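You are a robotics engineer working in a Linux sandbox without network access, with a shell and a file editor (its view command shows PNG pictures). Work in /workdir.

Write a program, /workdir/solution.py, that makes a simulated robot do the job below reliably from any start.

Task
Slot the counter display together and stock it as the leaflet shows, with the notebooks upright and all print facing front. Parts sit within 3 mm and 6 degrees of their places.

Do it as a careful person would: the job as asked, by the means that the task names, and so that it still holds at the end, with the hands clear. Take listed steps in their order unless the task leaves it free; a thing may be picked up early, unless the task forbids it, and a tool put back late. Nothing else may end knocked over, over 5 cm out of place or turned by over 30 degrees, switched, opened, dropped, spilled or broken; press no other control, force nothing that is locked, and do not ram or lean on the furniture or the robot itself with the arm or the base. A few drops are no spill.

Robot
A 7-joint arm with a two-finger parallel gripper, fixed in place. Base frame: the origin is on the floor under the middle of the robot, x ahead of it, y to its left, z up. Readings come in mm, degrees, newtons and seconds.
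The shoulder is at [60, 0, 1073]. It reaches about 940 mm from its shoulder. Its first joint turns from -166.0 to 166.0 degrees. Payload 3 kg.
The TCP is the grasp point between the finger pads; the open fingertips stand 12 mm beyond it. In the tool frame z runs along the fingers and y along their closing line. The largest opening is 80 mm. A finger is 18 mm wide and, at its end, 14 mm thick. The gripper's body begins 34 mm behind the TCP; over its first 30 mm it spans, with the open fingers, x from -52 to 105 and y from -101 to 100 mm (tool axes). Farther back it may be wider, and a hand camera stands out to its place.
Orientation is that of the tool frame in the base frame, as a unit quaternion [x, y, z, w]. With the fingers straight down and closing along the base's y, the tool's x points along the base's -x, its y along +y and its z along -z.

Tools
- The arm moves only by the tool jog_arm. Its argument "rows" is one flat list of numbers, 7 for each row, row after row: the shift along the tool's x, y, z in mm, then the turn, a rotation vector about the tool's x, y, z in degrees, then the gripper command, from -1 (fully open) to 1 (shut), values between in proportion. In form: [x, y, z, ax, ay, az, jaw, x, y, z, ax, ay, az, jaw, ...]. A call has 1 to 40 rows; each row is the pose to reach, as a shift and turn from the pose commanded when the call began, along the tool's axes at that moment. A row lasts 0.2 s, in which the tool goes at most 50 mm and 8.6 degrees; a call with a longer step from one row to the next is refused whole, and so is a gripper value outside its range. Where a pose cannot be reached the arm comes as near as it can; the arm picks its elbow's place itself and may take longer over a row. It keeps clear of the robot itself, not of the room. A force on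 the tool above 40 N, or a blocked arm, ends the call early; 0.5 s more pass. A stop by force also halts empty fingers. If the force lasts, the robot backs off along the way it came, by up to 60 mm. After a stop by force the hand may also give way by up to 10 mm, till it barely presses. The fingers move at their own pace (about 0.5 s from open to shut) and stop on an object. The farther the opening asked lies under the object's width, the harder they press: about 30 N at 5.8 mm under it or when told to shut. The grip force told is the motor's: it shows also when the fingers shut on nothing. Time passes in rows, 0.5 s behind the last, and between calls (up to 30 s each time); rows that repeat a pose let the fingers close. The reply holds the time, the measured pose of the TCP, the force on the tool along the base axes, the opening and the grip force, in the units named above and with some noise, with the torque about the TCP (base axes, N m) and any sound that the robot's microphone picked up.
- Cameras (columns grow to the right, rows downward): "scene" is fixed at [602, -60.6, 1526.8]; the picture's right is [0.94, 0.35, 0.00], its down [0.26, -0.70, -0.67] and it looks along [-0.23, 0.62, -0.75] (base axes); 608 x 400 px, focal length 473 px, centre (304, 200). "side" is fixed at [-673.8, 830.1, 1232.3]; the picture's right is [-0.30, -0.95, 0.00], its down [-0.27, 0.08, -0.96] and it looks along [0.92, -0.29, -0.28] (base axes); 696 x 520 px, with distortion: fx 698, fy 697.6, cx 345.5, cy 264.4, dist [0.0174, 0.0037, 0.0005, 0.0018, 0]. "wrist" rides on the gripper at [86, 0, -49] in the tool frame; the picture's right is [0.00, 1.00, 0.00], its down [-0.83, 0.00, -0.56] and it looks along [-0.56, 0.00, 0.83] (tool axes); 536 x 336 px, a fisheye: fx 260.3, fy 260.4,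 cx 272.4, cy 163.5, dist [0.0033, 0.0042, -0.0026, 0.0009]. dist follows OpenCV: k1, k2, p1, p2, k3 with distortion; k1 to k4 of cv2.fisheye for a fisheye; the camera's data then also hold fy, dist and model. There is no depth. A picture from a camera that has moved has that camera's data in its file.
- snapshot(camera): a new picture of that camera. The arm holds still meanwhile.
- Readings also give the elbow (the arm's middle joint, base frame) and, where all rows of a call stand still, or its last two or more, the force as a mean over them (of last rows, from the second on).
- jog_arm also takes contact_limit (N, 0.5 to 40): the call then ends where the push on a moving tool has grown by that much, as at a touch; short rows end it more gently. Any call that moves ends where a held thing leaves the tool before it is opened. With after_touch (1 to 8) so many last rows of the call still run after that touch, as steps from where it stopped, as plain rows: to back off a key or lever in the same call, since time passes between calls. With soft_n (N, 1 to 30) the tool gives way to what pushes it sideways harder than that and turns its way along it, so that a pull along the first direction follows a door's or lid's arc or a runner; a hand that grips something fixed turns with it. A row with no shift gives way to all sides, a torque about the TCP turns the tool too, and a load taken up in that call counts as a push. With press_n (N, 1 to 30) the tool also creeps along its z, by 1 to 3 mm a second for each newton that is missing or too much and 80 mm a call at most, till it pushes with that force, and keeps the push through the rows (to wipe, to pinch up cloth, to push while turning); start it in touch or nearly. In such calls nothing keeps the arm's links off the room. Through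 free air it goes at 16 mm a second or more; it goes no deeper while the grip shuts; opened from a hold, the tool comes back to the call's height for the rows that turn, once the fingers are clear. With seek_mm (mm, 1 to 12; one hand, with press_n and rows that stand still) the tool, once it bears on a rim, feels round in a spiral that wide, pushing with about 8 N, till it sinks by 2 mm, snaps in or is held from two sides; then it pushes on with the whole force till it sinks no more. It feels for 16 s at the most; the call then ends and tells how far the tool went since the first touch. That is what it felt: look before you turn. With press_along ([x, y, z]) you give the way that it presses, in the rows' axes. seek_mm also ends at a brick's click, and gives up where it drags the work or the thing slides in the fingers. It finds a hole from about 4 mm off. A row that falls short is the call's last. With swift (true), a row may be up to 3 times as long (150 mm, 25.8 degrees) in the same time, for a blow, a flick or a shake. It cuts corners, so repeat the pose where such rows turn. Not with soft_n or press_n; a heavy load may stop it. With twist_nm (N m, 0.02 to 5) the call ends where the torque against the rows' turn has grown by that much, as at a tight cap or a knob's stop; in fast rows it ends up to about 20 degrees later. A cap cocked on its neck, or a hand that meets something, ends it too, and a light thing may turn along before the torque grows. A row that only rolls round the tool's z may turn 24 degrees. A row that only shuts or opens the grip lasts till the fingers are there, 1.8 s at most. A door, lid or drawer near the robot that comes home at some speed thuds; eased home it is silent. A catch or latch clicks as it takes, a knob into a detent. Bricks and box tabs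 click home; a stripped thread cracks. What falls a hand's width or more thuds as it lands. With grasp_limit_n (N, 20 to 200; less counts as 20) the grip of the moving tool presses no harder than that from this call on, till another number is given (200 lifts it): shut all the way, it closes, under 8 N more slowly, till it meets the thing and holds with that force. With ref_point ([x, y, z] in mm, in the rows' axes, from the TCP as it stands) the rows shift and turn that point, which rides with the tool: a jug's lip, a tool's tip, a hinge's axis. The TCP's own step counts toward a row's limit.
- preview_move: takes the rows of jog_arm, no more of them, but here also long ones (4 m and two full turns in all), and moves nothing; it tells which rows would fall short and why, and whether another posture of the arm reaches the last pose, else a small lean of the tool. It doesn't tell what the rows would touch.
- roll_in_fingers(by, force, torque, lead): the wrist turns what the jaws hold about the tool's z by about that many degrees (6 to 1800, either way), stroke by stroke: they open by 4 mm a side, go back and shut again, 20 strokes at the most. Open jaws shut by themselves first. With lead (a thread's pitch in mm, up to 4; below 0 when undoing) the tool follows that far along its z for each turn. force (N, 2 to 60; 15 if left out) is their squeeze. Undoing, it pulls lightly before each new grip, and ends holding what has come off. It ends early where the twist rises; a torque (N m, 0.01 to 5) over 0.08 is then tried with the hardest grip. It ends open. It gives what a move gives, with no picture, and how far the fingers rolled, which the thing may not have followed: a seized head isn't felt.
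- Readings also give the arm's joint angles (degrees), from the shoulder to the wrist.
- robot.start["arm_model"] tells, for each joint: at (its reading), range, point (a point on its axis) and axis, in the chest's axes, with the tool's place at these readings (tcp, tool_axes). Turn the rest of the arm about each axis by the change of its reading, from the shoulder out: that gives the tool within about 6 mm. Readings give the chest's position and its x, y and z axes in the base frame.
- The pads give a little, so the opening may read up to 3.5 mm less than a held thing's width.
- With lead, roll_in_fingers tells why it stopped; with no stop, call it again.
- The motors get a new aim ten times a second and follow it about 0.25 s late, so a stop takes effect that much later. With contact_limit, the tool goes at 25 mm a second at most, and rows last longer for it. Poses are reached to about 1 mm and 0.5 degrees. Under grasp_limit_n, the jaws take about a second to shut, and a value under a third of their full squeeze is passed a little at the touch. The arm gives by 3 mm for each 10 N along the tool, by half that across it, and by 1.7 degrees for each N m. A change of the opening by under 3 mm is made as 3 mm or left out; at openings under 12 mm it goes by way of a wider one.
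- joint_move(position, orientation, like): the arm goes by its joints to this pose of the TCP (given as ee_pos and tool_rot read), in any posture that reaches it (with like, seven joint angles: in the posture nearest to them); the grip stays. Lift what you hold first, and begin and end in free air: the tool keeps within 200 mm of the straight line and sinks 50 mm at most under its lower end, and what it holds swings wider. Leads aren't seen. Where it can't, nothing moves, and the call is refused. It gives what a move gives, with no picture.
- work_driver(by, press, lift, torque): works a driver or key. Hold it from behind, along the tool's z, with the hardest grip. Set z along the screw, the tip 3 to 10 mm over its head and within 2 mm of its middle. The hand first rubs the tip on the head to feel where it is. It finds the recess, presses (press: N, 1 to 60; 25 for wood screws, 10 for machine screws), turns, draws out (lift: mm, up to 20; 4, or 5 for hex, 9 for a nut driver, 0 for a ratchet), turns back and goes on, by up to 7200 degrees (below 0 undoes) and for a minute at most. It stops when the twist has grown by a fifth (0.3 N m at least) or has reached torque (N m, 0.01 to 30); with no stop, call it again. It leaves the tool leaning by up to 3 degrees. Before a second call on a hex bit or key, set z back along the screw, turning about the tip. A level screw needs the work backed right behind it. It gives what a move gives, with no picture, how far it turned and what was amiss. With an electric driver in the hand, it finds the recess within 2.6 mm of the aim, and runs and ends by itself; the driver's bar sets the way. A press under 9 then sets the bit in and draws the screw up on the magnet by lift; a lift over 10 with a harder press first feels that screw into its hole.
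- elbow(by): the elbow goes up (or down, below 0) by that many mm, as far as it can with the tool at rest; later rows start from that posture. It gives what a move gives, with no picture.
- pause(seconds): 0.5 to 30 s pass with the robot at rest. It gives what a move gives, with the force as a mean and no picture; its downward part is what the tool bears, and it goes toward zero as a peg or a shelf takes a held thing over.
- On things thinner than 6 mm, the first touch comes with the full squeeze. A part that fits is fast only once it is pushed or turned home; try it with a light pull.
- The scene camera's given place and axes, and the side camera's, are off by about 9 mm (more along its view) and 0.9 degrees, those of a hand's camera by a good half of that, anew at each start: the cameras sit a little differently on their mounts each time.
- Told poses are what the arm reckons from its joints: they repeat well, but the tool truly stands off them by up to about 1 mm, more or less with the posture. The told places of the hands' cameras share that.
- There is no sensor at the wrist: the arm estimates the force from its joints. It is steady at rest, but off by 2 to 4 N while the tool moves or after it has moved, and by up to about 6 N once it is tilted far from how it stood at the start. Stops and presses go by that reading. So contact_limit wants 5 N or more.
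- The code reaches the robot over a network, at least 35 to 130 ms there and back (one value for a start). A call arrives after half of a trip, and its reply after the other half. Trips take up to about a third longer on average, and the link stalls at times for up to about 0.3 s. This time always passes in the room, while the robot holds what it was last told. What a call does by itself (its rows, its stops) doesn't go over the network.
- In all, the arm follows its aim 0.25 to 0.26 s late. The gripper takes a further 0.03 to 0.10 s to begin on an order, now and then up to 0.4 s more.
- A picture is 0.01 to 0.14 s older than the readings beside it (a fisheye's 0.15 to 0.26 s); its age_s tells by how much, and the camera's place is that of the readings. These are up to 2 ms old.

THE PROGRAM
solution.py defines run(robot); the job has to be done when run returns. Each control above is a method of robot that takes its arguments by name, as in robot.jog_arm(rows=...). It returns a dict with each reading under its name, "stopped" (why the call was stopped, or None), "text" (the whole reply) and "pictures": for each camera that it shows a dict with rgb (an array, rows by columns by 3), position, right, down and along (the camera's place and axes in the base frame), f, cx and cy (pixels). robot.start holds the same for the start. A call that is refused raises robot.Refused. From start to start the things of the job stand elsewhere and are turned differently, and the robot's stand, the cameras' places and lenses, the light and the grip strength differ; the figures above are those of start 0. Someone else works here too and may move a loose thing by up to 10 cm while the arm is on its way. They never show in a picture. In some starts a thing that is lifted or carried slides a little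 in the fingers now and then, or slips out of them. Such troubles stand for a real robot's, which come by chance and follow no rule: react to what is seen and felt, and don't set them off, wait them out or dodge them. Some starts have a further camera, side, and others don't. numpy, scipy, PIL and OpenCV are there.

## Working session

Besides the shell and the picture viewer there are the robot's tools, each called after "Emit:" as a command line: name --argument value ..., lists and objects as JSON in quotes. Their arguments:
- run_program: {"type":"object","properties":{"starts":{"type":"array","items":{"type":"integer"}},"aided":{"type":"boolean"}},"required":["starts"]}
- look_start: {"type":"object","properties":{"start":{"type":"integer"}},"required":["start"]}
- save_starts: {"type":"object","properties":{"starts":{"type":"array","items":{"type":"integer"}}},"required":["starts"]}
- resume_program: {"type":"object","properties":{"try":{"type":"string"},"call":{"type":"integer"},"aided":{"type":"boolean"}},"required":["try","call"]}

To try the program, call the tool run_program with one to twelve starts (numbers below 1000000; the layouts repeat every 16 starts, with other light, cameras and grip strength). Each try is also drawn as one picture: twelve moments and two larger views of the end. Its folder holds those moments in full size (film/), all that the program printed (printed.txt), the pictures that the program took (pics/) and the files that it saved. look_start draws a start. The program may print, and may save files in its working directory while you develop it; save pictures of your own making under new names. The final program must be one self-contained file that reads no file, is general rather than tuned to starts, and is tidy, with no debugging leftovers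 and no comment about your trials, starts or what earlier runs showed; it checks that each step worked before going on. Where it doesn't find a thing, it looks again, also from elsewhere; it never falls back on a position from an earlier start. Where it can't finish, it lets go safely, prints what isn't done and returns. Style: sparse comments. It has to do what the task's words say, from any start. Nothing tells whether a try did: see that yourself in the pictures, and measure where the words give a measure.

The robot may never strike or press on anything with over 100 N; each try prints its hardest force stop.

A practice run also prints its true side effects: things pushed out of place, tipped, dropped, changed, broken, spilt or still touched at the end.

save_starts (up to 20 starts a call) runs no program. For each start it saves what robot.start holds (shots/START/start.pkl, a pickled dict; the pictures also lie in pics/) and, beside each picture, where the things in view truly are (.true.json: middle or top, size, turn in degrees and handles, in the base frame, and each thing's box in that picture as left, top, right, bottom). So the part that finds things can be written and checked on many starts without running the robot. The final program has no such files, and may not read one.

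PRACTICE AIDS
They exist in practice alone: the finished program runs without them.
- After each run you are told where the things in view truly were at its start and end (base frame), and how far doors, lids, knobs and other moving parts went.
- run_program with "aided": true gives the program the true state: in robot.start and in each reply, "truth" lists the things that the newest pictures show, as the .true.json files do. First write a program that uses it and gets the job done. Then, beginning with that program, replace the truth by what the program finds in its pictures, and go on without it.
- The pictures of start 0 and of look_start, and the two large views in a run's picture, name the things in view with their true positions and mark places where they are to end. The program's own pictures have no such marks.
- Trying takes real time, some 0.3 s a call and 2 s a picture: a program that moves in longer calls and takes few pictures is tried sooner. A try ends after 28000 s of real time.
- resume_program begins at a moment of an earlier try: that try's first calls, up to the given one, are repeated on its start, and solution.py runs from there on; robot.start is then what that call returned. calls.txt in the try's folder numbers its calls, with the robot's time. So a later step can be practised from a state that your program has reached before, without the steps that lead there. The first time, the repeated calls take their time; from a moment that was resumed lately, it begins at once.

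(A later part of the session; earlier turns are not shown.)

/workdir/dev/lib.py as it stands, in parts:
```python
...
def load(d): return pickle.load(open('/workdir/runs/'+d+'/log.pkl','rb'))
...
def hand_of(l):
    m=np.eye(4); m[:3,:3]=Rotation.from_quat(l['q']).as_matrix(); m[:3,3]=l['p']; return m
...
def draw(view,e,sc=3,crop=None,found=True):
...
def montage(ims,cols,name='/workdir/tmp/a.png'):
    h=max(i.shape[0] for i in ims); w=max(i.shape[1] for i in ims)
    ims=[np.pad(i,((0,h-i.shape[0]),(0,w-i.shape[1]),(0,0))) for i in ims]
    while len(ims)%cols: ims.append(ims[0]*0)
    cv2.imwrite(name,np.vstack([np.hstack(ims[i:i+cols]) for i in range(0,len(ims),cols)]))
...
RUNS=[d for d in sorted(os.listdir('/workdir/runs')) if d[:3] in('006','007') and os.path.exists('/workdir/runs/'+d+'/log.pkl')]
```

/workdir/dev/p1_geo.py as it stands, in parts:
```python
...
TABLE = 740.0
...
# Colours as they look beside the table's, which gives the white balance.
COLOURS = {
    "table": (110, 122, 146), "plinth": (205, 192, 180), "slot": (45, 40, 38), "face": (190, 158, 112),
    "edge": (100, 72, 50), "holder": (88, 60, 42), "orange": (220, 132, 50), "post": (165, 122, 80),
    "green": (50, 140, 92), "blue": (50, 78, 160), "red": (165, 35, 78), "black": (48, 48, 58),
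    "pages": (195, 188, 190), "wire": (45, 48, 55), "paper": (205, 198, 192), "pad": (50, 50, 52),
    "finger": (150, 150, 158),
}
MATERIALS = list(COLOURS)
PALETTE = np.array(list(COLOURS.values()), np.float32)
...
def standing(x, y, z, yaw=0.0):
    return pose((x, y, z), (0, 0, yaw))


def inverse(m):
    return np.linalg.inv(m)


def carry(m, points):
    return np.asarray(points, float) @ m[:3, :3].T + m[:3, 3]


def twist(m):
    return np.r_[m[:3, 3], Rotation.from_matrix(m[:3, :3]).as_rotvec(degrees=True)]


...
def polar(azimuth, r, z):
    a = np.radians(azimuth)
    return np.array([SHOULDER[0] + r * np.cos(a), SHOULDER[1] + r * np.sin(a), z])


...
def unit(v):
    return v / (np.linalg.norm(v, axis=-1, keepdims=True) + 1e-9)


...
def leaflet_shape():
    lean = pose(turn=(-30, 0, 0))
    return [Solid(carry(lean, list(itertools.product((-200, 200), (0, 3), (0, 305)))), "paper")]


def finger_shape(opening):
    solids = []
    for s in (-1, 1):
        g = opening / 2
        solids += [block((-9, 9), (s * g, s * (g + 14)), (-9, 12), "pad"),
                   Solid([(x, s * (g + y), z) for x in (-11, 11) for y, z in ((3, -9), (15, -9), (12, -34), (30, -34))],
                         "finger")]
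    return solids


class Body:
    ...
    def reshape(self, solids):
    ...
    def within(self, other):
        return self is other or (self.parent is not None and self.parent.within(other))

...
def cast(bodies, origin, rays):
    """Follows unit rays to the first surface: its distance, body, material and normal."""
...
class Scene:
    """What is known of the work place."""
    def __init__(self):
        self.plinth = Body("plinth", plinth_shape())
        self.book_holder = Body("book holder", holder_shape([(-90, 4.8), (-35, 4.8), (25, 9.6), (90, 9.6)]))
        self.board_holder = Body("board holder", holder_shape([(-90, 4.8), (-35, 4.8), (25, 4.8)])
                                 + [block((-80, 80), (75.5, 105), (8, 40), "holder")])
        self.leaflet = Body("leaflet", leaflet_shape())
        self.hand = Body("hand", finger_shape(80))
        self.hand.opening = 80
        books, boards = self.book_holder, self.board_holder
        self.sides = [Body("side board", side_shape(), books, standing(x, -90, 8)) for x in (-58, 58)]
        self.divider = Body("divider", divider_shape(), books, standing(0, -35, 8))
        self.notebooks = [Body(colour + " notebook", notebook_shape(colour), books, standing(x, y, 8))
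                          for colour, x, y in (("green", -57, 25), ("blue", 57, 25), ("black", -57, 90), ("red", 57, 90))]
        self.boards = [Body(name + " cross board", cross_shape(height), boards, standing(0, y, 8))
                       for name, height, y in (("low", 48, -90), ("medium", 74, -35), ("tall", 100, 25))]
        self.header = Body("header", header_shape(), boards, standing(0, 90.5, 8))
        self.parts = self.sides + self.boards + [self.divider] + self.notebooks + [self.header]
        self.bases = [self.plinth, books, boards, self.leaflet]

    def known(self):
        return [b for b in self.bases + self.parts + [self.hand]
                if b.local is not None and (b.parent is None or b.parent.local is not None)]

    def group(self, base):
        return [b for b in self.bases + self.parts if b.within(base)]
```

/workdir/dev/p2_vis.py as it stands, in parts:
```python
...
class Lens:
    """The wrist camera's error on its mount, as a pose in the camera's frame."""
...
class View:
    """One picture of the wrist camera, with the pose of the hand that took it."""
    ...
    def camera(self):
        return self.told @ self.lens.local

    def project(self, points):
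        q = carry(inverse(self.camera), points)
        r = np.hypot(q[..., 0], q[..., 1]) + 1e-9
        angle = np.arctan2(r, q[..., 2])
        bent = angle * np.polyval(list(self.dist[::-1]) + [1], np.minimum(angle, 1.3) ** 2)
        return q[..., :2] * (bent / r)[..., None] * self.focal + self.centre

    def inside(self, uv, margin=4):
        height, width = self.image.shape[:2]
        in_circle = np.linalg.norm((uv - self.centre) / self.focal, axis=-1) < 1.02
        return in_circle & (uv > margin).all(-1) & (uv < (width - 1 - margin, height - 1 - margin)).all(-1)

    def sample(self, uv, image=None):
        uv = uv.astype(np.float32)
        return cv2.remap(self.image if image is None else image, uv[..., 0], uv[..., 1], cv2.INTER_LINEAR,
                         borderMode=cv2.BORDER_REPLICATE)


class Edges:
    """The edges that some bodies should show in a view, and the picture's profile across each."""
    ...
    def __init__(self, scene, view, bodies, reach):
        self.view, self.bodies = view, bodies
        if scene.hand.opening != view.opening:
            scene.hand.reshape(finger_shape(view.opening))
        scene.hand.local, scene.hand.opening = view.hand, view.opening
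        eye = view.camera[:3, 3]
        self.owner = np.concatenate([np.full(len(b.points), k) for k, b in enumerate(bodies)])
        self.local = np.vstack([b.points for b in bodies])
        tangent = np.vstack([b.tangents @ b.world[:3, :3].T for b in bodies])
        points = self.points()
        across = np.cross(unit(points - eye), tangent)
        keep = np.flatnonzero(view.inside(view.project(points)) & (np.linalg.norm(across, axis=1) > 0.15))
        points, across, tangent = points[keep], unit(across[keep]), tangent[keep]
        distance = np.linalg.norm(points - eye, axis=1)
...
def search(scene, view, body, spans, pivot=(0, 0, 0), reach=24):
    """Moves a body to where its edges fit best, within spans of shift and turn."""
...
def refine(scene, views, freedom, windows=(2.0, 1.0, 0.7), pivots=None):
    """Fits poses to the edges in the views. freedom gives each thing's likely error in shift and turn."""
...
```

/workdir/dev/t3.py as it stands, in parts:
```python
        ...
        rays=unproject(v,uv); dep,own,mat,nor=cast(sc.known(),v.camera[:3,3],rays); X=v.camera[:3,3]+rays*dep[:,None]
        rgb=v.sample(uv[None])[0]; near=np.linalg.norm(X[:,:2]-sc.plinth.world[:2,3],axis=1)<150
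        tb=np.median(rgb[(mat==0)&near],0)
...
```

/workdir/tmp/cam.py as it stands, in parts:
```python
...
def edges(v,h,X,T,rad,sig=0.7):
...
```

View /workdir/tmp/a.png

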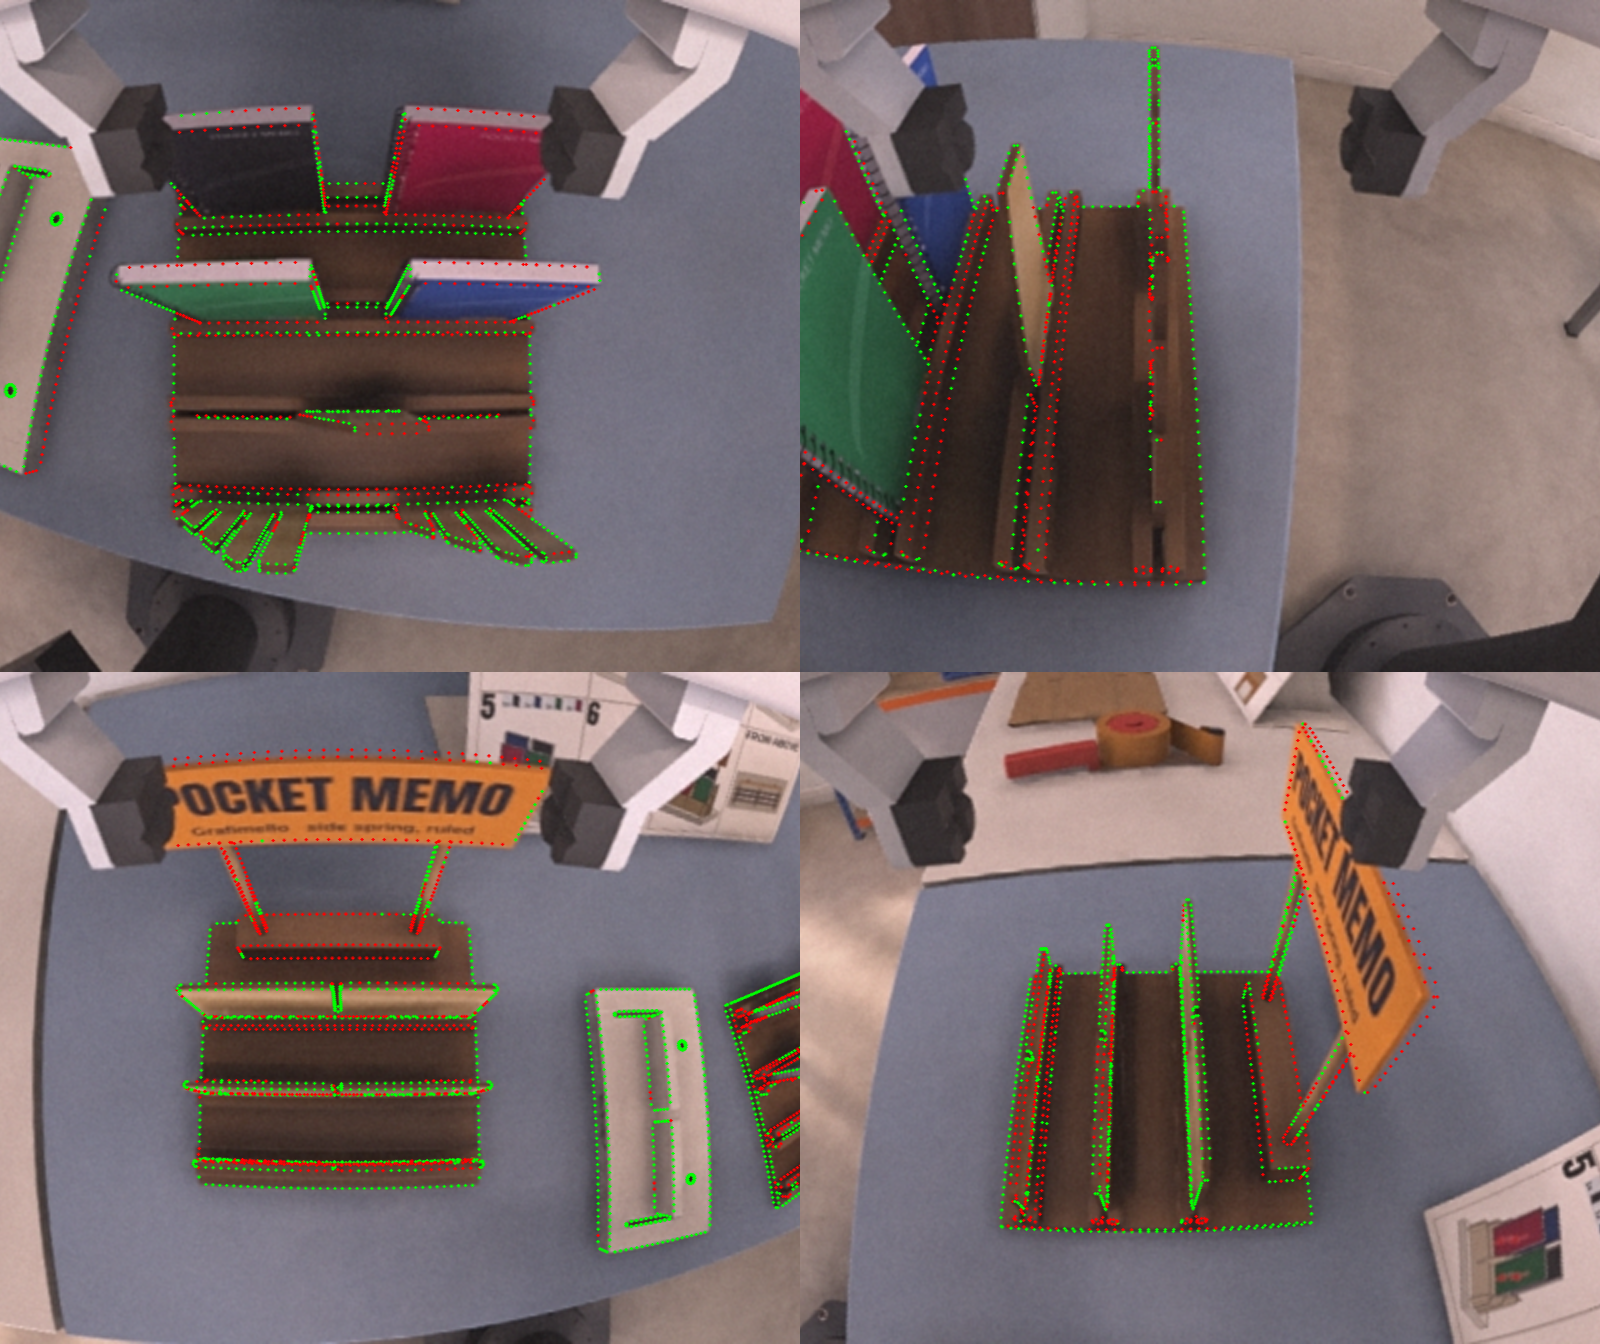

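```bash
cd /workdir/dev && sed -i 's/rgb=v.sample(uv\[None\])\[0\]/rgb=v.image[uv[:,1].astype(int),uv[:,0].astype(int)]/' t3.py && python t3.py
```

```text
006_start10 [-1.25  0.69  7.53 -0.25  0.58 -0.  ] [0.8, 0.89, 0.84, 0.79, 0.83] [113.67 115.33 123.33] [121.   122.33 109.  ]
006_start4 [-2.66  1.9   2.2  -0.53  0.28 -0.05] [0.84, 0.87, 0.86, 0.78, 0.8] [129.33 135.   147.33] [133.33 148.33 130.  ]
006_start5 [ 4.18  1.39 -1.44  0.06  0.22 -0.22] [0.61, 0.79, 0.78, 0.72, 0.73] [83.   88.   99.67] [89.33 95.33 86.  ]
006_start7 [-2.47 -2.5  -0.63  0.04  0.14  0.19] [0.75, 0.81, 0.78, 0.74, 0.76] [107.33 107.67 116.33] [120.33 105.67 105.33]
006_start8 [-6.02  4.84  1.7  -0.45  0.34 -0.03] [0.74, 0.84, 0.82, 0.77, 0.82] [71.67 79.   94.33] [85.67 81.67 77.67]
006_start9 [-2.87 -1.32  1.36 -0.06  0.28  0.24] [0.7, 0.79, 0.71, 0.66, 0.73] [ 95.  98. 106.] [100.67  97.67 100.67]
007_start1000 [ 2.67 -3.95  1.92 -0.55  0.17  0.15] [0.69, 0.78, 0.76, 0.68, 0.72] [ 96.33 103.67 117.  ] [109. 108. 100.]
007_start1001 [-2.2   1.48  6.33  0.34 -0.11  0.08] [0.75, 0.84, 0.85, 0.73, 0.79] [115.   117.   127.33] [124.   128.   107.33]
007_start1002 [ 4.84  2.32 -1.4   0.4  -0.46  0.2 ] [0.8, 0.85, 0.85, 0.81, 0.81] [ 88.  91. 104.] [94.33 98.67 90.  ]
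007_start1004 [ 3.84 -0.91 -0.24 -0.3   0.16  0.44] [0.71, 0.81, 0.75, 0.73, 0.75] [ 95.67  94.67 102.67] [105.  96.  92.]
007_start1005 [ 3.1  -2.46 -3.39 -0.99  0.32 -0.18] [0.67, 0.76, 0.66, 0.77, 0.78] [88.   90.   95.33] [87.   94.33 92.  ]
007_start1006 [-7.77 -3.79 -3.27 -0.41 -0.25  0.24] [0.74, 0.78, 0.8, 0.79, 0.8] [104.67 108.33 126.  ] [110.   110.33 118.67]
007_start2017 [ 0.84 -3.42  0.92 -0.37 -0.04  0.06] [0.83, 0.87, 0.87, 0.77, 0.83] [136.   138.33 154.  ] [145.67 141.67 141.  ]
007_start2020 [ 1.93  2.7   5.14 -0.24 -0.17 -0.36] [0.9, 0.91, 0.88, 0.84, 0.84] [112.33 111.67 123.33] [111.   124.33 112.  ]
table [110. 122. 146.] LAB [ 0. -0. -0.] mad [0.09 0.02 0.01] between [0. 0. 0.]
plinth [182. 177. 180.] LAB [0.34 0.28 0.01] mad [0.13 0.02 0.01] between [0.02 0.01 0.  ]
slot [108. 101. 102.] LAB [-0.17  0.32  0.01] mad [0.26 0.04 0.01] between [0.11 0.02 0.01]
face [168. 144. 120.] LAB [0.09 0.58 0.05] mad [0.29 0.06 0.01] between [0.14 0.03 0.01]
edge [107.  85.  72.] LAB [-0.34  0.64  0.02] mad [0.25 0.07 0.03] between [0.08 0.04 0.01]
holder [79. 62. 54.] LAB [-0.62  0.59 -0.01] mad [0.22 0.08 0.02] between [0.03 0.03 0.01]
orange [220. 151.  78.] LAB [0.05 1.14 0.1 ] mad [0.26 0.24 0.08] between [0.16 0.05 0.02]
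post [157. 130. 113.] LAB [-0.04  0.58  0.01] mad [0.3  0.12 0.02] between [0.15 0.04 0.01]
green [ 61. 131.  99.] LAB [-0.37 -0.17  0.5 ] mad [0.24 0.07 0.06] between [0.15 0.03 0.02]
blue [ 59.  83. 164.] LAB [-0.33 -0.66 -0.14] mad [0.23 0.12 0.02] between [0.16 0.04 0.01]
red [146.  41.  82.] LAB [-0.4   0.79 -0.82] mad [0.22 0.07 0.16] between [0.14 0.03 0.05]
black [52. 51. 61.] LAB [-0.79  0.12 -0.05] mad [0.2  0.04 0.02] between [0.1  0.02 0.01]
pages [172. 167. 187.] LAB [ 0.32  0.17 -0.04] mad [0.33 0.04 0.03] between [0.1  0.02 0.01]
pad [81. 80. 86.] LAB [-0.41  0.17 -0.  ] mad [0.38 0.05 0.01] between [0.17 0.03 0.01]
finger [187. 191. 207.] LAB [ 0.4   0.15 -0.  ] mad [0.3  0.04 0.01] between [0.17 0.03 0.01]
```

View /workdir/tmp/a.png

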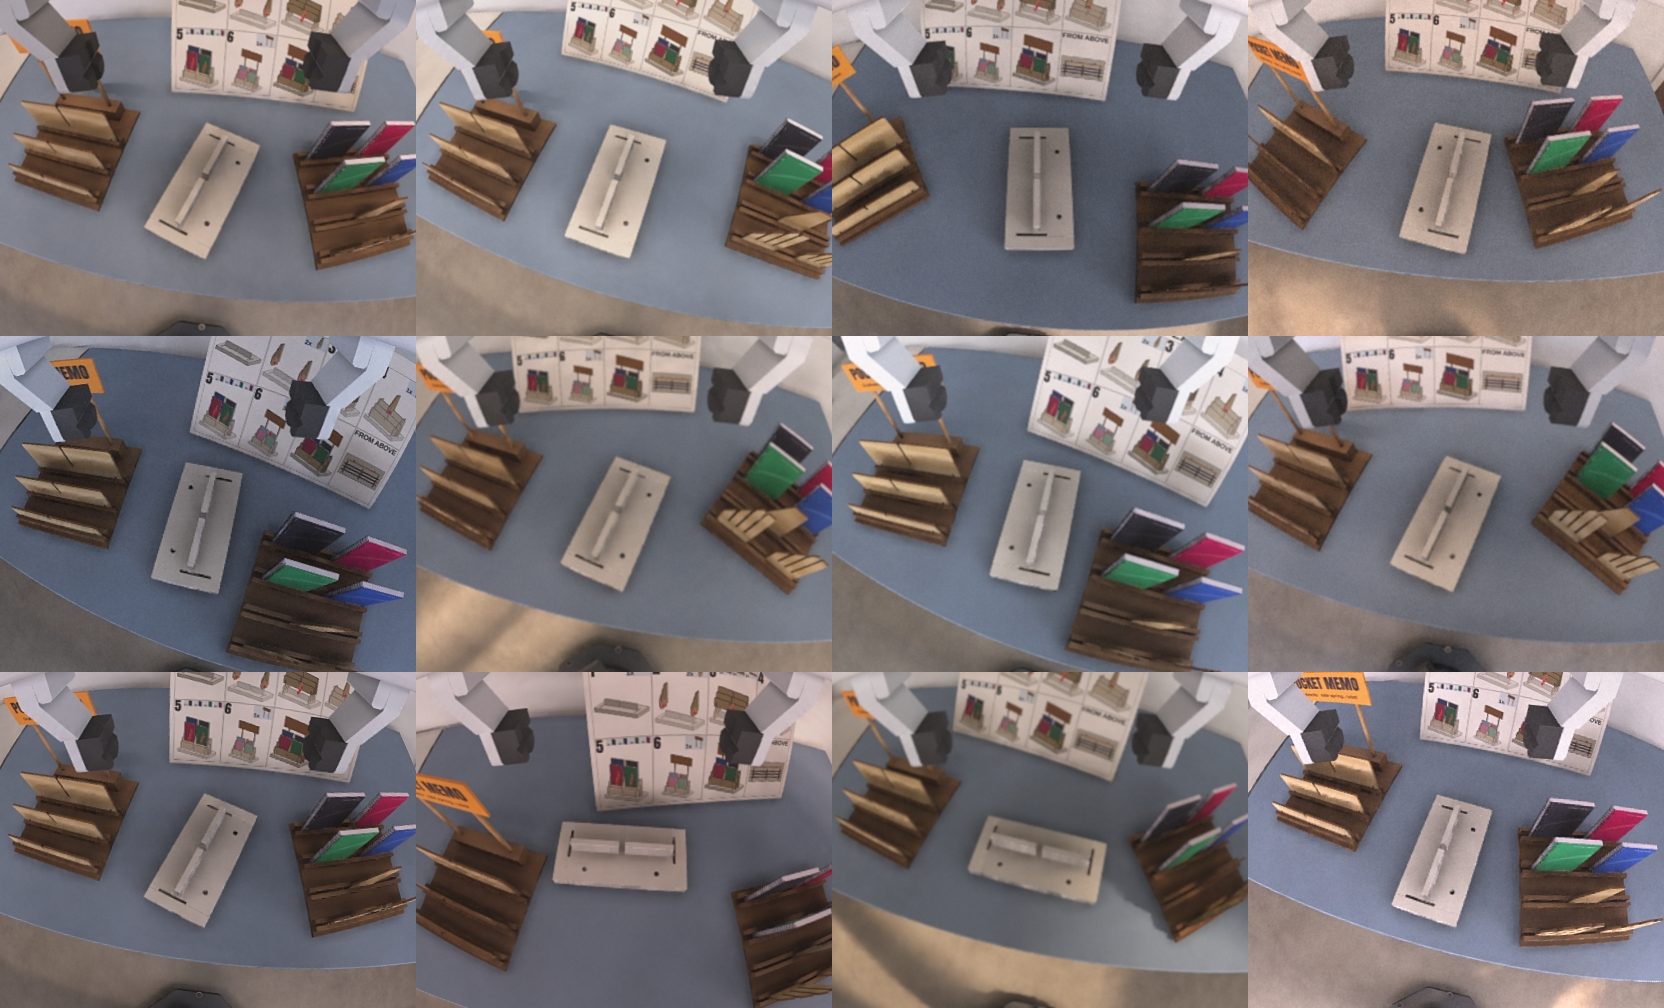

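```bash
cd /workdir/dev && python - <<'EOF'
s=open('p1_geo.py').read()
a=s.index('COLOURS = {'); b=s.index('MATERIALS =')
s=s[:a]+'''COLOURS = {
    "table": (110, 114, 126), "plinth": (190, 172, 160), "slot": (55, 47, 43), "face": (205, 165, 124),
    "edge": (116, 86, 66), "holder": (86, 63, 50), "orange": (245, 155, 70), "post": (185, 143, 113),
    "green": (72, 145, 100), "blue": (70, 92, 168), "red": (172, 46, 84), "black": (60, 56, 61),
    "pages": (190, 174, 178), "paper": (225, 205, 198), "pad": (60, 57, 58), "finger": (190, 182, 184),
}
'''+s[b:]
open('p1_geo.py','w').write(s)
EOF
cat > p3_find.py <<'EOF'


TONE = np.array([[1, 1, 1], [3, 0, -3], [-1.5, 3, -1.5]], np.float32) / 3
KINDS = {"edge": "holder", "face": "holder", "post": "holder", "pages": "plinth", "slot": "plinth"}
CELL = 6.0


def tones(view):
    """Log brightness and two log colour ratios of each pixel, taken against the table's."""
    logs = np.log(cv2.GaussianBlur(view.image, (0, 0), 0.8) + 8) @ TONE.T
    ring = np.array([[polar(a, r, TABLE) for r in range(380, 900, 15)] for a in range(0, 360, 2)])
    uv = view.project(ring)
    ground = view.sample(uv, logs)[view.inside(uv)]
    table = np.median(ground[ground[:, 1] <= np.quantile(ground[:, 1], 0.25)], 0)
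    for _ in range(3):
        table = np.median(ground[(np.abs(ground - table) <= (0.6, 0.07, 0.07)).all(1)], 0)
    return logs - table


def likeness(tone, material):
    """How much each pixel looks like a material, from 0 to 1."""
    shade = 0.8 if material in ("green", "blue", "red", "black", "orange", "paper", "face") else 1.0
    centre = TONE @ np.log((np.array(COLOURS[material]) * shade + 8) / (np.array(COLOURS["table"]) + 8))
    spread = np.array([0.35, 0.07, 0.05]) + np.array([0, 0.13, 0.13]) * np.linalg.norm(centre[1:])
    away = (tone - centre) / spread
    if material == "holder":
        away[..., 0] -= away[..., 0].clip(0, 2)
    like = np.exp(-0.5 * (away ** 2).sum(-1)).astype(np.float32)
    if material == "paper":
        busy = cv2.blur(np.abs(tone[..., 0] - cv2.blur(tone[..., 0], (7, 7))), (21, 21))
        like = cv2.blur(like, (5, 5)) * (busy / 0.06).clip(0, 1) * 1.5
    return like


def template(scene, base, eye):
    """Points on a standing thing and on the table round it, with what each should look like from eye."""
    bodies = scene.group(base)
    lo, hi = base.corners.min(0) - 14, base.corners.max(0) + 14
    ring = [(x, y, 0) for x in np.linspace(lo[0], hi[0], 25) for y in (lo[1], hi[1])]
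    ring += [(x, y, 0) for y in np.linspace(lo[1], hi[1], 25) for x in (lo[0], hi[0])]
    if base is scene.leaflet:
        ring = [p for p in ring if p[1] < 100]
    points = np.vstack([carry(b.world, b.skin) for b in bodies] + [carry(base.world, ring)])
    distance = np.linalg.norm(points - eye, axis=1)
    depth, _, material, _ = cast(bodies, eye, unit(points - eye))
    kinds = np.array([KINDS.get(m, m) for m in MATERIALS])[material]
    seen = np.abs(depth - distance) < 1
    seen[:-len(ring)] &= kinds[:-len(ring)] != "table"
    local, entries = carry(inverse(base.world), points), []
    for kind in np.unique(kinds[seen]):
        mine = local[seen & (kinds == kind)]
        count = min(len(mine), 60 if kind == "table" else int(4 * np.sqrt(len(mine))))
        entries += [(kind, p) for p in mine[np.random.default_rng(0).permutation(len(mine))[:count]]]
    return entries


def candidates(views, entries, centre, span, count):
    """The best few places and headings on the table for a template."""
    half, margin = int(span / CELL), int(270 / CELL)
    ticks = np.arange(-half - margin, half + margin + 1) * CELL
    grid = np.stack(np.meshgrid(centre[0] + ticks, centre[1] + ticks, indexing="ij"), -1)
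    likes = [{kind: likeness(tone, kind) for kind in {k for k, _ in entries}} for tone in map(tones, views)]
    maps, levels = {}, {}
    for kind, p in entries:
        level = round(p[2] / 12) * 12
        if level not in levels:
            points = np.dstack([grid, np.full(grid.shape[:2], TABLE + level)])
            levels[level] = [(uv, v.inside(uv) * (uv[..., 1] < 240)) for v in views for uv in [v.project(points)]]
        if (kind, level) not in maps:
            total = sum(v.sample(uv, like[kind]) * ok for v, like, (uv, ok) in zip(views, likes, levels[level]))
            maps[kind, level] = ((total + 0.03) / (sum(ok for _, ok in levels[level]) + 0.1)).astype(np.float32)
    yaws, size = np.arange(0, 360, 5), 2 * half + 1
    score = np.zeros((len(yaws), size, size), np.float32)
    for layer, yaw in zip(score, yaws):
        cells = np.rint(carry(standing(0, 0, 0, yaw), [p for _, p in entries])[:, :2] / CELL).astype(int) + margin
        for (kind, p), (i, j) in zip(entries, cells):
            layer += maps[kind, round(p[2] / 12) * 12][i:i + size, j:j + size]
    found = []
    for _ in range(count):
        k, i, j = np.unravel_index(score.argmax(), score.shape)
        found.append((score[k, i, j] / len(entries), standing(*grid[i + margin, j + margin], TABLE, yaws[k])))
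        score[(k + np.arange(-4, 5)) % len(yaws), max(i - 6, 0):i + 7, max(j - 6, 0):j + 7] = 0
    return found


def find(scene, views, base, calibrated=True):
    """Searches the views for a thing that stands on the table; tells whether it was found."""
    before, lens = base.local, views[0].lens
    if before is None:
        base.local = standing(0, 0, TABLE)
        eye = np.array([0, 0 if base is scene.plinth else -300 if base is scene.leaflet else -150, TABLE + 420])
        centre, span = np.mean([v.hand[:2, 3] for v in views], 0), 620
    else:
        eye, centre, span = views[-1].camera[:3, 3], before[:2, 3], 170
    mount, results = lens.local, []
    for colour_score, guess in candidates(views, template(scene, base, eye), centre, span, 4):
        base.local = guess
        view = min(views, key=lambda v: np.linalg.norm(v.project(guess[:3, 3] + (0, 0, 30)) - v.centre))
        search(scene, view, base, (14, 14, 0, 0, 0, 6))
        freedom = {base: (10, 10, 0, 0, 0, 5)} | ({} if calibrated else {lens: (4, 4, 4, 0.6, 0.6, 0.6)})
        (edges,), _ = refine(scene, [view], freedom, (3, 2, 1))
        results.append((edges.support(), colour_score, base.local))
        lens.local = mount
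    support, colour_score, best = max(results, key=lambda r: r[0] + r[1])
    if DEBUG: print(base.name, [(round(float(a), 2), round(float(b), 2)) for a, b, _ in results])
    found = support > 0.5 and colour_score > 0.4
    base.local = best if found else before
    return found
EOF
echo "DEBUG=True" >> lib.py
cat > t4.py <<'EOF'
from lib import *
F=pickle.load(open('fits.pkl','rb')); ims=[]
for d in RUNS:
    L=load(d); sc=Scene(); lens=Lens()
    V=[View(l['pic'],lens,hand_of(l),80) for i,l in enumerate(L[:3])]
    t=time.time(); print(d)
    for b,m in zip(sc.bases,F[d][1]):
        ok=find(sc,V,b,b is not sc.plinth); lens.local=F[d][0]
        if not ok: print('   NOT FOUND')
        elif m is not None:
            e=twist(inverse(m)@b.local)
            if np.abs(e[:2]).max()>10 or abs(e[5])>2: print('   WRONG',e)
    print('  ',round(time.time()-t,1))
    if sc.leaflet.local is not None: ims.append(draw(V[2],Edges(sc,V[2],[sc.leaflet],3),2,(150,0,500,150)))
montage(ims,3)
EOF
python t4.py
```

```text
006_start10
plinth [(0.11, 0.71), (0.15, 0.7), (0.09, 0.7), (0.1, 0.7)]
   NOT FOUND
book holder [(0.9, 0.52), (0.35, 0.42), (0.11, 0.37), (0.22, 0.37)]
board holder [(0.78, 0.64), (0.12, 0.6), (0.08, 0.58), (0.17, 0.57)]
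leaflet [(0.21, 0.69), (0.26, 0.68), (0.27, 0.67), (0.24, 0.67)]
   NOT FOUND
   5.2
006_start4
plinth [(0.96, 0.76), (0.5, 0.75), (0.08, 0.71), (0.1, 0.69)]
book holder [(0.91, 0.54), (0.15, 0.41), (0.21, 0.38), (0.16, 0.37)]
board holder [(0.78, 0.67), (0.12, 0.6), (0.21, 0.58), (0.13, 0.58)]
leaflet [(0.41, 0.7), (0.26, 0.68), (0.17, 0.68), (0.24, 0.66)]
   NOT FOUND
   5.1
006_start5
plinth [(0.49, 0.72), (0.9, 0.71), (0.16, 0.69), (0.14, 0.68)]
book holder [(0.8, 0.57), (0.29, 0.42), (0.13, 0.37), (0.12, 0.37)]
board holder [(0.64, 0.62), (0.14, 0.56), (0.15, 0.55), (0.18, 0.54)]
leaflet [(0.19, 0.61), (0.17, 0.6), (0.94, 0.6), (0.57, 0.59)]
   5.3
006_start7
plinth [(0.88, 0.73), (0.44, 0.72), (0.1, 0.71), (0.12, 0.71)]
book holder [(0.85, 0.58), (0.32, 0.46), (0.21, 0.4), (0.29, 0.4)]
board holder [(0.74, 0.69), (0.4, 0.63), (0.15, 0.62), (0.16, 0.62)]
leaflet [(0.67, 0.62), (0.17, 0.61), (0.27, 0.61), (0.81, 0.61)]
   5.3
006_start8
plinth [(0.87, 0.67), (0.45, 0.67), (0.11, 0.67), (0.15, 0.65)]
book holder [(0.84, 0.58), (0.27, 0.37), (0.17, 0.36), (0.18, 0.36)]
board holder [(0.73, 0.62), (0.15, 0.57), (0.23, 0.56), (0.12, 0.55)]
leaflet [(0.17, 0.72), (0.2, 0.72), (0.22, 0.71), (0.15, 0.69)]
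   NOT FOUND
   5.5
006_start9
plinth [(0.89, 0.75), (0.52, 0.75), (0.09, 0.7), (0.08, 0.7)]
book holder [(0.83, 0.56), (0.14, 0.43), (0.23, 0.41), (0.14, 0.41)]
board holder [(0.68, 0.68), (0.13, 0.61), (0.12, 0.59), (0.21, 0.59)]
leaflet [(0.13, 0.6), (0.21, 0.59), (0.59, 0.59), (0.75, 0.59)]
   5.4
007_start1000
plinth [(0.13, 0.7), (0.14, 0.69), (0.21, 0.68), (0.12, 0.68)]
   NOT FOUND
book holder [(0.82, 0.57), (0.09, 0.37), (0.18, 0.36), (0.07, 0.36)]
board holder [(0.65, 0.62), (0.15, 0.58), (0.19, 0.56), (0.12, 0.56)]
leaflet [(0.16, 0.63), (0.12, 0.62), (0.22, 0.62), (0.16, 0.62)]
   NOT FOUND
   5.2
007_start1001
plinth [(0.09, 0.7), (0.07, 0.69), (0.97, 0.68), (0.54, 0.67)]
book holder [(0.87, 0.51), (0.16, 0.39), (0.23, 0.39), (0.13, 0.38)]
board holder [(0.73, 0.66), (0.11, 0.61), (0.22, 0.59), (0.1, 0.58)]
leaflet [(0.16, 0.61), (0.57, 0.6), (0.43, 0.6), (0.8, 0.59)]
   5.5
007_start1002
plinth [(0.9, 0.75), (0.56, 0.73), (0.12, 0.72), (0.06, 0.71)]
book holder [(0.88, 0.58), (0.33, 0.47), (0.2, 0.39), (0.18, 0.38)]
board holder [(0.76, 0.66), (0.14, 0.61), (0.19, 0.6), (0.12, 0.59)]
leaflet [(0.34, 0.74), (0.25, 0.73), (0.24, 0.72), (0.34, 0.71)]
   NOT FOUND
   5.6
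007_start1004
plinth [(0.81, 0.73), (0.15, 0.71), (0.49, 0.71), (0.11, 0.71)]
book holder [(0.83, 0.46), (0.23, 0.36), (0.05, 0.36), (0.07, 0.35)]
board holder [(0.73, 0.69), (0.37, 0.59), (0.14, 0.57), (0.11, 0.57)]
leaflet [(0.13, 0.67), (0.15, 0.66), (0.12, 0.65), (0.23, 0.65)]
   NOT FOUND
   5.5
007_start1005
plinth [(0.48, 0.76), (0.77, 0.75), (0.09, 0.7), (0.17, 0.7)]
book holder [(0.79, 0.48), (0.08, 0.38), (0.27, 0.37), (0.12, 0.37)]
board holder [(0.65, 0.68), (0.2, 0.63), (0.11, 0.62), (0.1, 0.61)]
leaflet [(0.81, 0.6), (0.49, 0.59), (0.25, 0.58), (0.29, 0.58)]
   5.4
007_start1006
plinth [(0.88, 0.77), (0.55, 0.77), (0.11, 0.72), (0.12, 0.7)]
book holder [(0.86, 0.57), (0.3, 0.45), (0.2, 0.38), (0.08, 0.38)]
board holder [(0.73, 0.62), (0.18, 0.59), (0.13, 0.58), (0.25, 0.57)]
leaflet [(0.26, 0.75), (0.13, 0.71), (0.27, 0.69), (0.93, 0.69)]
   5.8
007_start2017
plinth [(0.42, 0.7), (0.9, 0.7), (0.19, 0.66), (0.35, 0.66)]
book holder [(0.9, 0.54), (0.3, 0.41), (0.15, 0.39), (0.03, 0.36)]
board holder [(0.77, 0.66), (0.39, 0.57), (0.2, 0.57), (0.11, 0.56)]
leaflet [(0.24, 0.66), (0.19, 0.65), (0.14, 0.63), (0.28, 0.61)]
   NOT FOUND
   5.8
007_start2020
plinth [(0.96, 0.74), (0.47, 0.73), (0.1, 0.71), (0.11, 0.7)]
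book holder [(0.9, 0.53), (0.22, 0.39), (0.14, 0.39), (0.19, 0.37)]
board holder [(0.8, 0.66), (0.14, 0.6), (0.19, 0.59), (0.12, 0.58)]
leaflet [(0.22, 0.7), (0.27, 0.7), (0.27, 0.7), (0.26, 0.67)]
   NOT FOUND
   5.9
```

View /workdir/tmp/a.png

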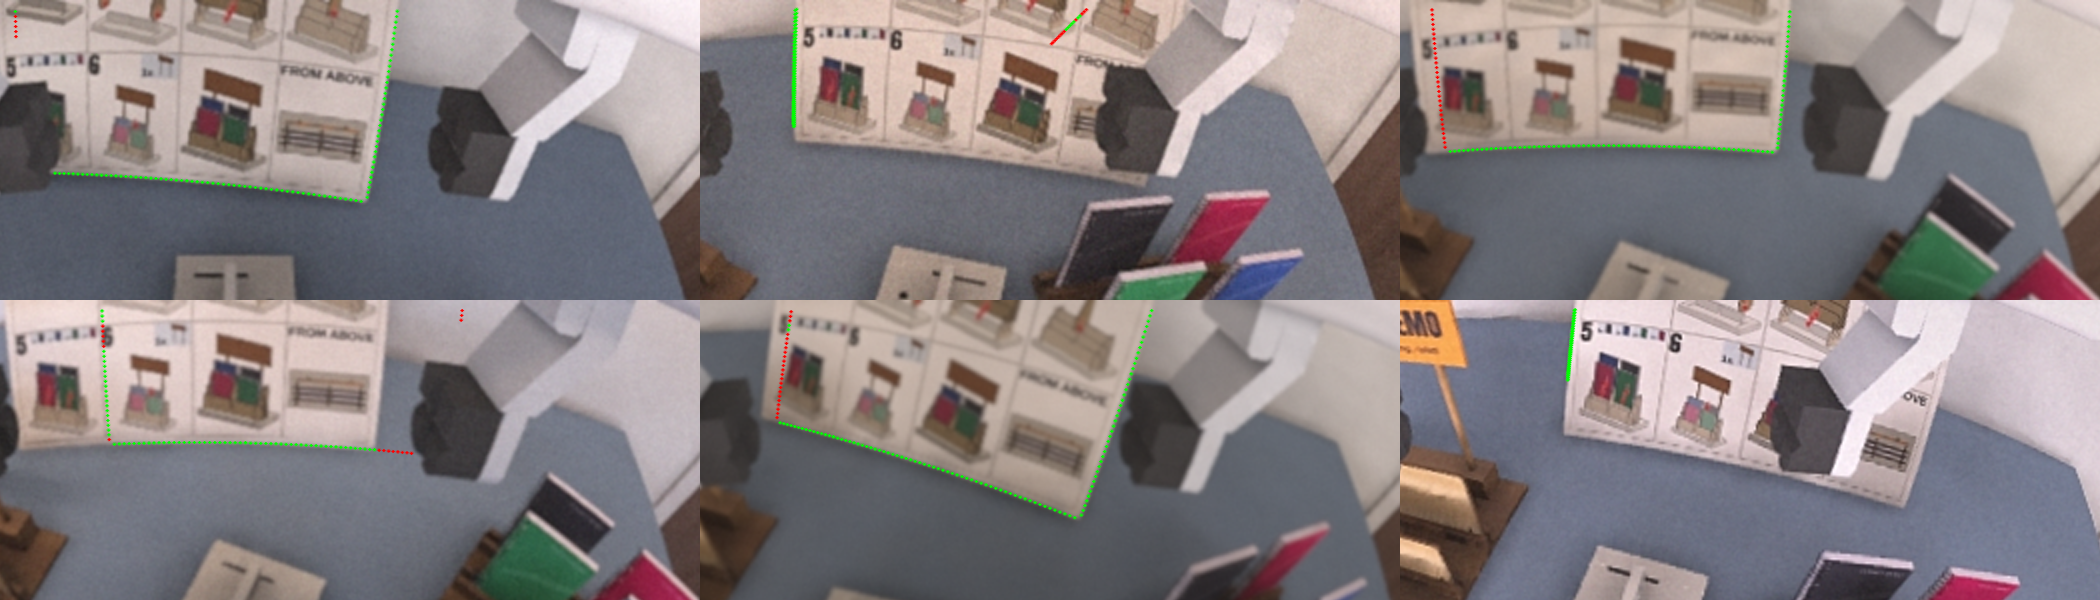

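```bash
cd /workdir/dev && python - <<'EOF'
s=open('p1_geo.py').read()
s=s.replace("itertools.product((-200, 200), (0, 3), (0, 305))","itertools.product((-210, 210), (0, 3), (0, 305))")
s=s.replace("for y, z in ((3, -9), (15, -9), (12, -34), (30, -34))]","for y, z in ((3, -9), (15, -9), (14, -40), (34, -40))]")
open('p1_geo.py','w').write(s)
s=open('p2_vis.py').read()
s=s.replace('''        if scene.hand.opening != view.opening:
            scene.hand.reshape(finger_shape(view.opening))
        scene.hand.local, scene.hand.opening = view.hand, view.opening
''','''        scene.set_hand(view.hand, view.opening)
''')
open('p2_vis.py','w').write(s)
s=open('p1_geo.py').read()
s=s.replace('''        self.hand.opening = 80
''','''        self.opening = 80
''').replace('''    def known(self):''','''    def set_hand(self, where, opening):
        if abs(opening - self.opening) > 0.5:
            self.hand.reshape(finger_shape(opening))
            self.opening = opening
        self.hand.local = where

    def known(self):''')
open('p1_geo.py','w').write(s)
s=open('p3_find.py').read()
s=s.replace('''def template(scene''','''def unhidden(scene, view):
    """A mask of the pixels that neither the fingers nor what they hold cover."""
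    scene.set_hand(view.hand, view.opening)
    covered = np.zeros(view.image.shape[:2], np.uint8)
    for body in (b for b in scene.known() if b.within(scene.hand)):
        for solid in body.solids:
            outline = cv2.convexHull(view.project(carry(body.world, solid.corners)).astype(np.int32))
            cv2.fillConvexPoly(covered, outline, 1)
    return 1 - cv2.dilate(covered, np.ones((13, 13), np.uint8)).astype(np.float32)


def template(scene''')
s=s.replace('''        ring = [p for p in ring if p[1] < 100]
    points = np.vstack([carry(b.world, b.skin) for b in bodies] + [carry(base.world, ring)])
''','''        ring = [p for p in ring if p[1] < 100]
    points = np.vstack([carry(b.world, b.skin) for b in bodies] + [carry(base.world, ring)])
    if base is scene.leaflet:
        points = points[points[:, 2] < TABLE + 130]
''')
s=s.replace("def candidates(views, entries, centre, span, count):","def candidates(scene, views, entries, centre, span, count):")
s=s.replace("    maps, levels = {}, {}\n","    masks, maps, levels = [unhidden(scene, v) for v in views], {}, {}\n")
s=s.replace("levels[level] = [(uv, v.inside(uv) * (uv[..., 1] < 240)) for v in views for uv in [v.project(points)]]",
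"levels[level] = [(uv, v.inside(uv) * v.sample(uv, mask))\n                             for v, mask in zip(views, masks) for uv in [v.project(points)]]")
s=s.replace('''        for (kind, p), (i, j) in zip(entries, cells):
            layer += maps[kind, round(p[2] / 12) * 12][i:i + size, j:j + size]
''','''        sums = np.zeros((2, size, size), np.float32)
        for (kind, p), (i, j) in zip(entries, cells):
            sums[int(kind == "table")] += maps[kind, round(p[2] / 12) * 12][i:i + size, j:j + size]
        layer += np.sqrt(sums[0] * sums[1] / around / (len(entries) - around))
''')
s=s.replace("    yaws, size = np.arange(0, 360, 5), 2 * half + 1\n","    yaws, size, around = np.arange(0, 360, 5), 2 * half + 1, sum(kind == \"table\" for kind, _ in entries)\n")
s=s.replace("score[k, i, j] / len(entries)","score[k, i, j]")
s=s.replace("candidates(views, template","candidates(scene, views, template")
open('p3_find.py','w').write(s)
EOF
python t4.py | grep -v holder
```

```text
006_start10
plinth [(0.55, 0.66), (0.98, 0.65), (0.09, 0.65), (0.16, 0.62)]
leaflet [(0.8, 0.77), (0.12, 0.72), (0.55, 0.72), (0.13, 0.72)]
   5.9
006_start4
plinth [(0.96, 0.75), (0.5, 0.74), (0.17, 0.68), (0.09, 0.66)]
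leaflet [(0.98, 0.81), (0.54, 0.77), (0.98, 0.74), (0.25, 0.73)]
   5.7
006_start5
plinth [(0.49, 0.71), (0.9, 0.69), (0.25, 0.65), (0.15, 0.64)]
leaflet [(0.98, 0.77), (0.65, 0.73), (0.6, 0.72), (0.73, 0.7)]
   5.5
006_start7
plinth [(0.88, 0.72), (0.44, 0.7), (0.14, 0.65), (0.2, 0.65)]
leaflet [(0.97, 0.75), (0.14, 0.74), (0.15, 0.73), (0.16, 0.72)]
   5.3
006_start8
plinth [(0.87, 0.68), (0.45, 0.66), (0.35, 0.61), (0.14, 0.6)]
leaflet [(0.73, 0.79), (0.17, 0.74), (0.46, 0.71), (0.57, 0.7)]
   5.4
006_start9
plinth [(0.52, 0.73), (0.89, 0.73), (0.09, 0.67), (0.08, 0.66)]
leaflet [(0.83, 0.75), (0.72, 0.7), (0.75, 0.69), (0.62, 0.68)]
   5.1
007_start1000
plinth [(0.87, 0.65), (0.43, 0.63), (0.22, 0.61), (0.34, 0.61)]
leaflet [(0.69, 0.72), (0.33, 0.69), (0.44, 0.68), (0.59, 0.66)]
   5.2
007_start1001
plinth [(0.96, 0.65), (0.54, 0.65), (0.1, 0.62), (0.24, 0.61)]
leaflet [(0.76, 0.77), (0.68, 0.72), (0.74, 0.71), (0.76, 0.7)]
   5.4
007_start1002
plinth [(0.9, 0.74), (0.56, 0.73), (0.39, 0.66), (0.11, 0.66)]
leaflet [(0.84, 0.81), (0.6, 0.75), (0.11, 0.75), (0.14, 0.74)]
   5.6
007_start1004
plinth [(0.21, 0.69), (0.81, 0.67), (0.49, 0.66), (0.12, 0.64)]
leaflet [(0.78, 0.74), (0.12, 0.71), (0.53, 0.7), (0.45, 0.69)]
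   5.2
007_start1005
plinth [(0.48, 0.75), (0.77, 0.74), (0.17, 0.66), (0.16, 0.66)]
leaflet [(0.8, 0.77), (0.62, 0.69), (0.8, 0.68), (0.47, 0.67)]
   5.3
007_start1006
plinth [(0.88, 0.76), (0.55, 0.76), (0.18, 0.67), (0.19, 0.66)]
leaflet [(0.75, 0.85), (0.46, 0.78), (0.5, 0.76), (0.53, 0.76)]
   5.3
007_start2017
plinth [(0.9, 0.7), (0.42, 0.69), (0.35, 0.65), (0.13, 0.63)]
leaflet [(0.98, 0.76), (0.58, 0.72), (0.54, 0.71), (0.5, 0.69)]
   4.8
007_start2020
plinth [(0.96, 0.73), (0.47, 0.72), (0.12, 0.67), (0.11, 0.65)]
leaflet [(0.95, 0.84), (0.74, 0.79), (0.55, 0.79), (0.18, 0.76)]
   4.9
```

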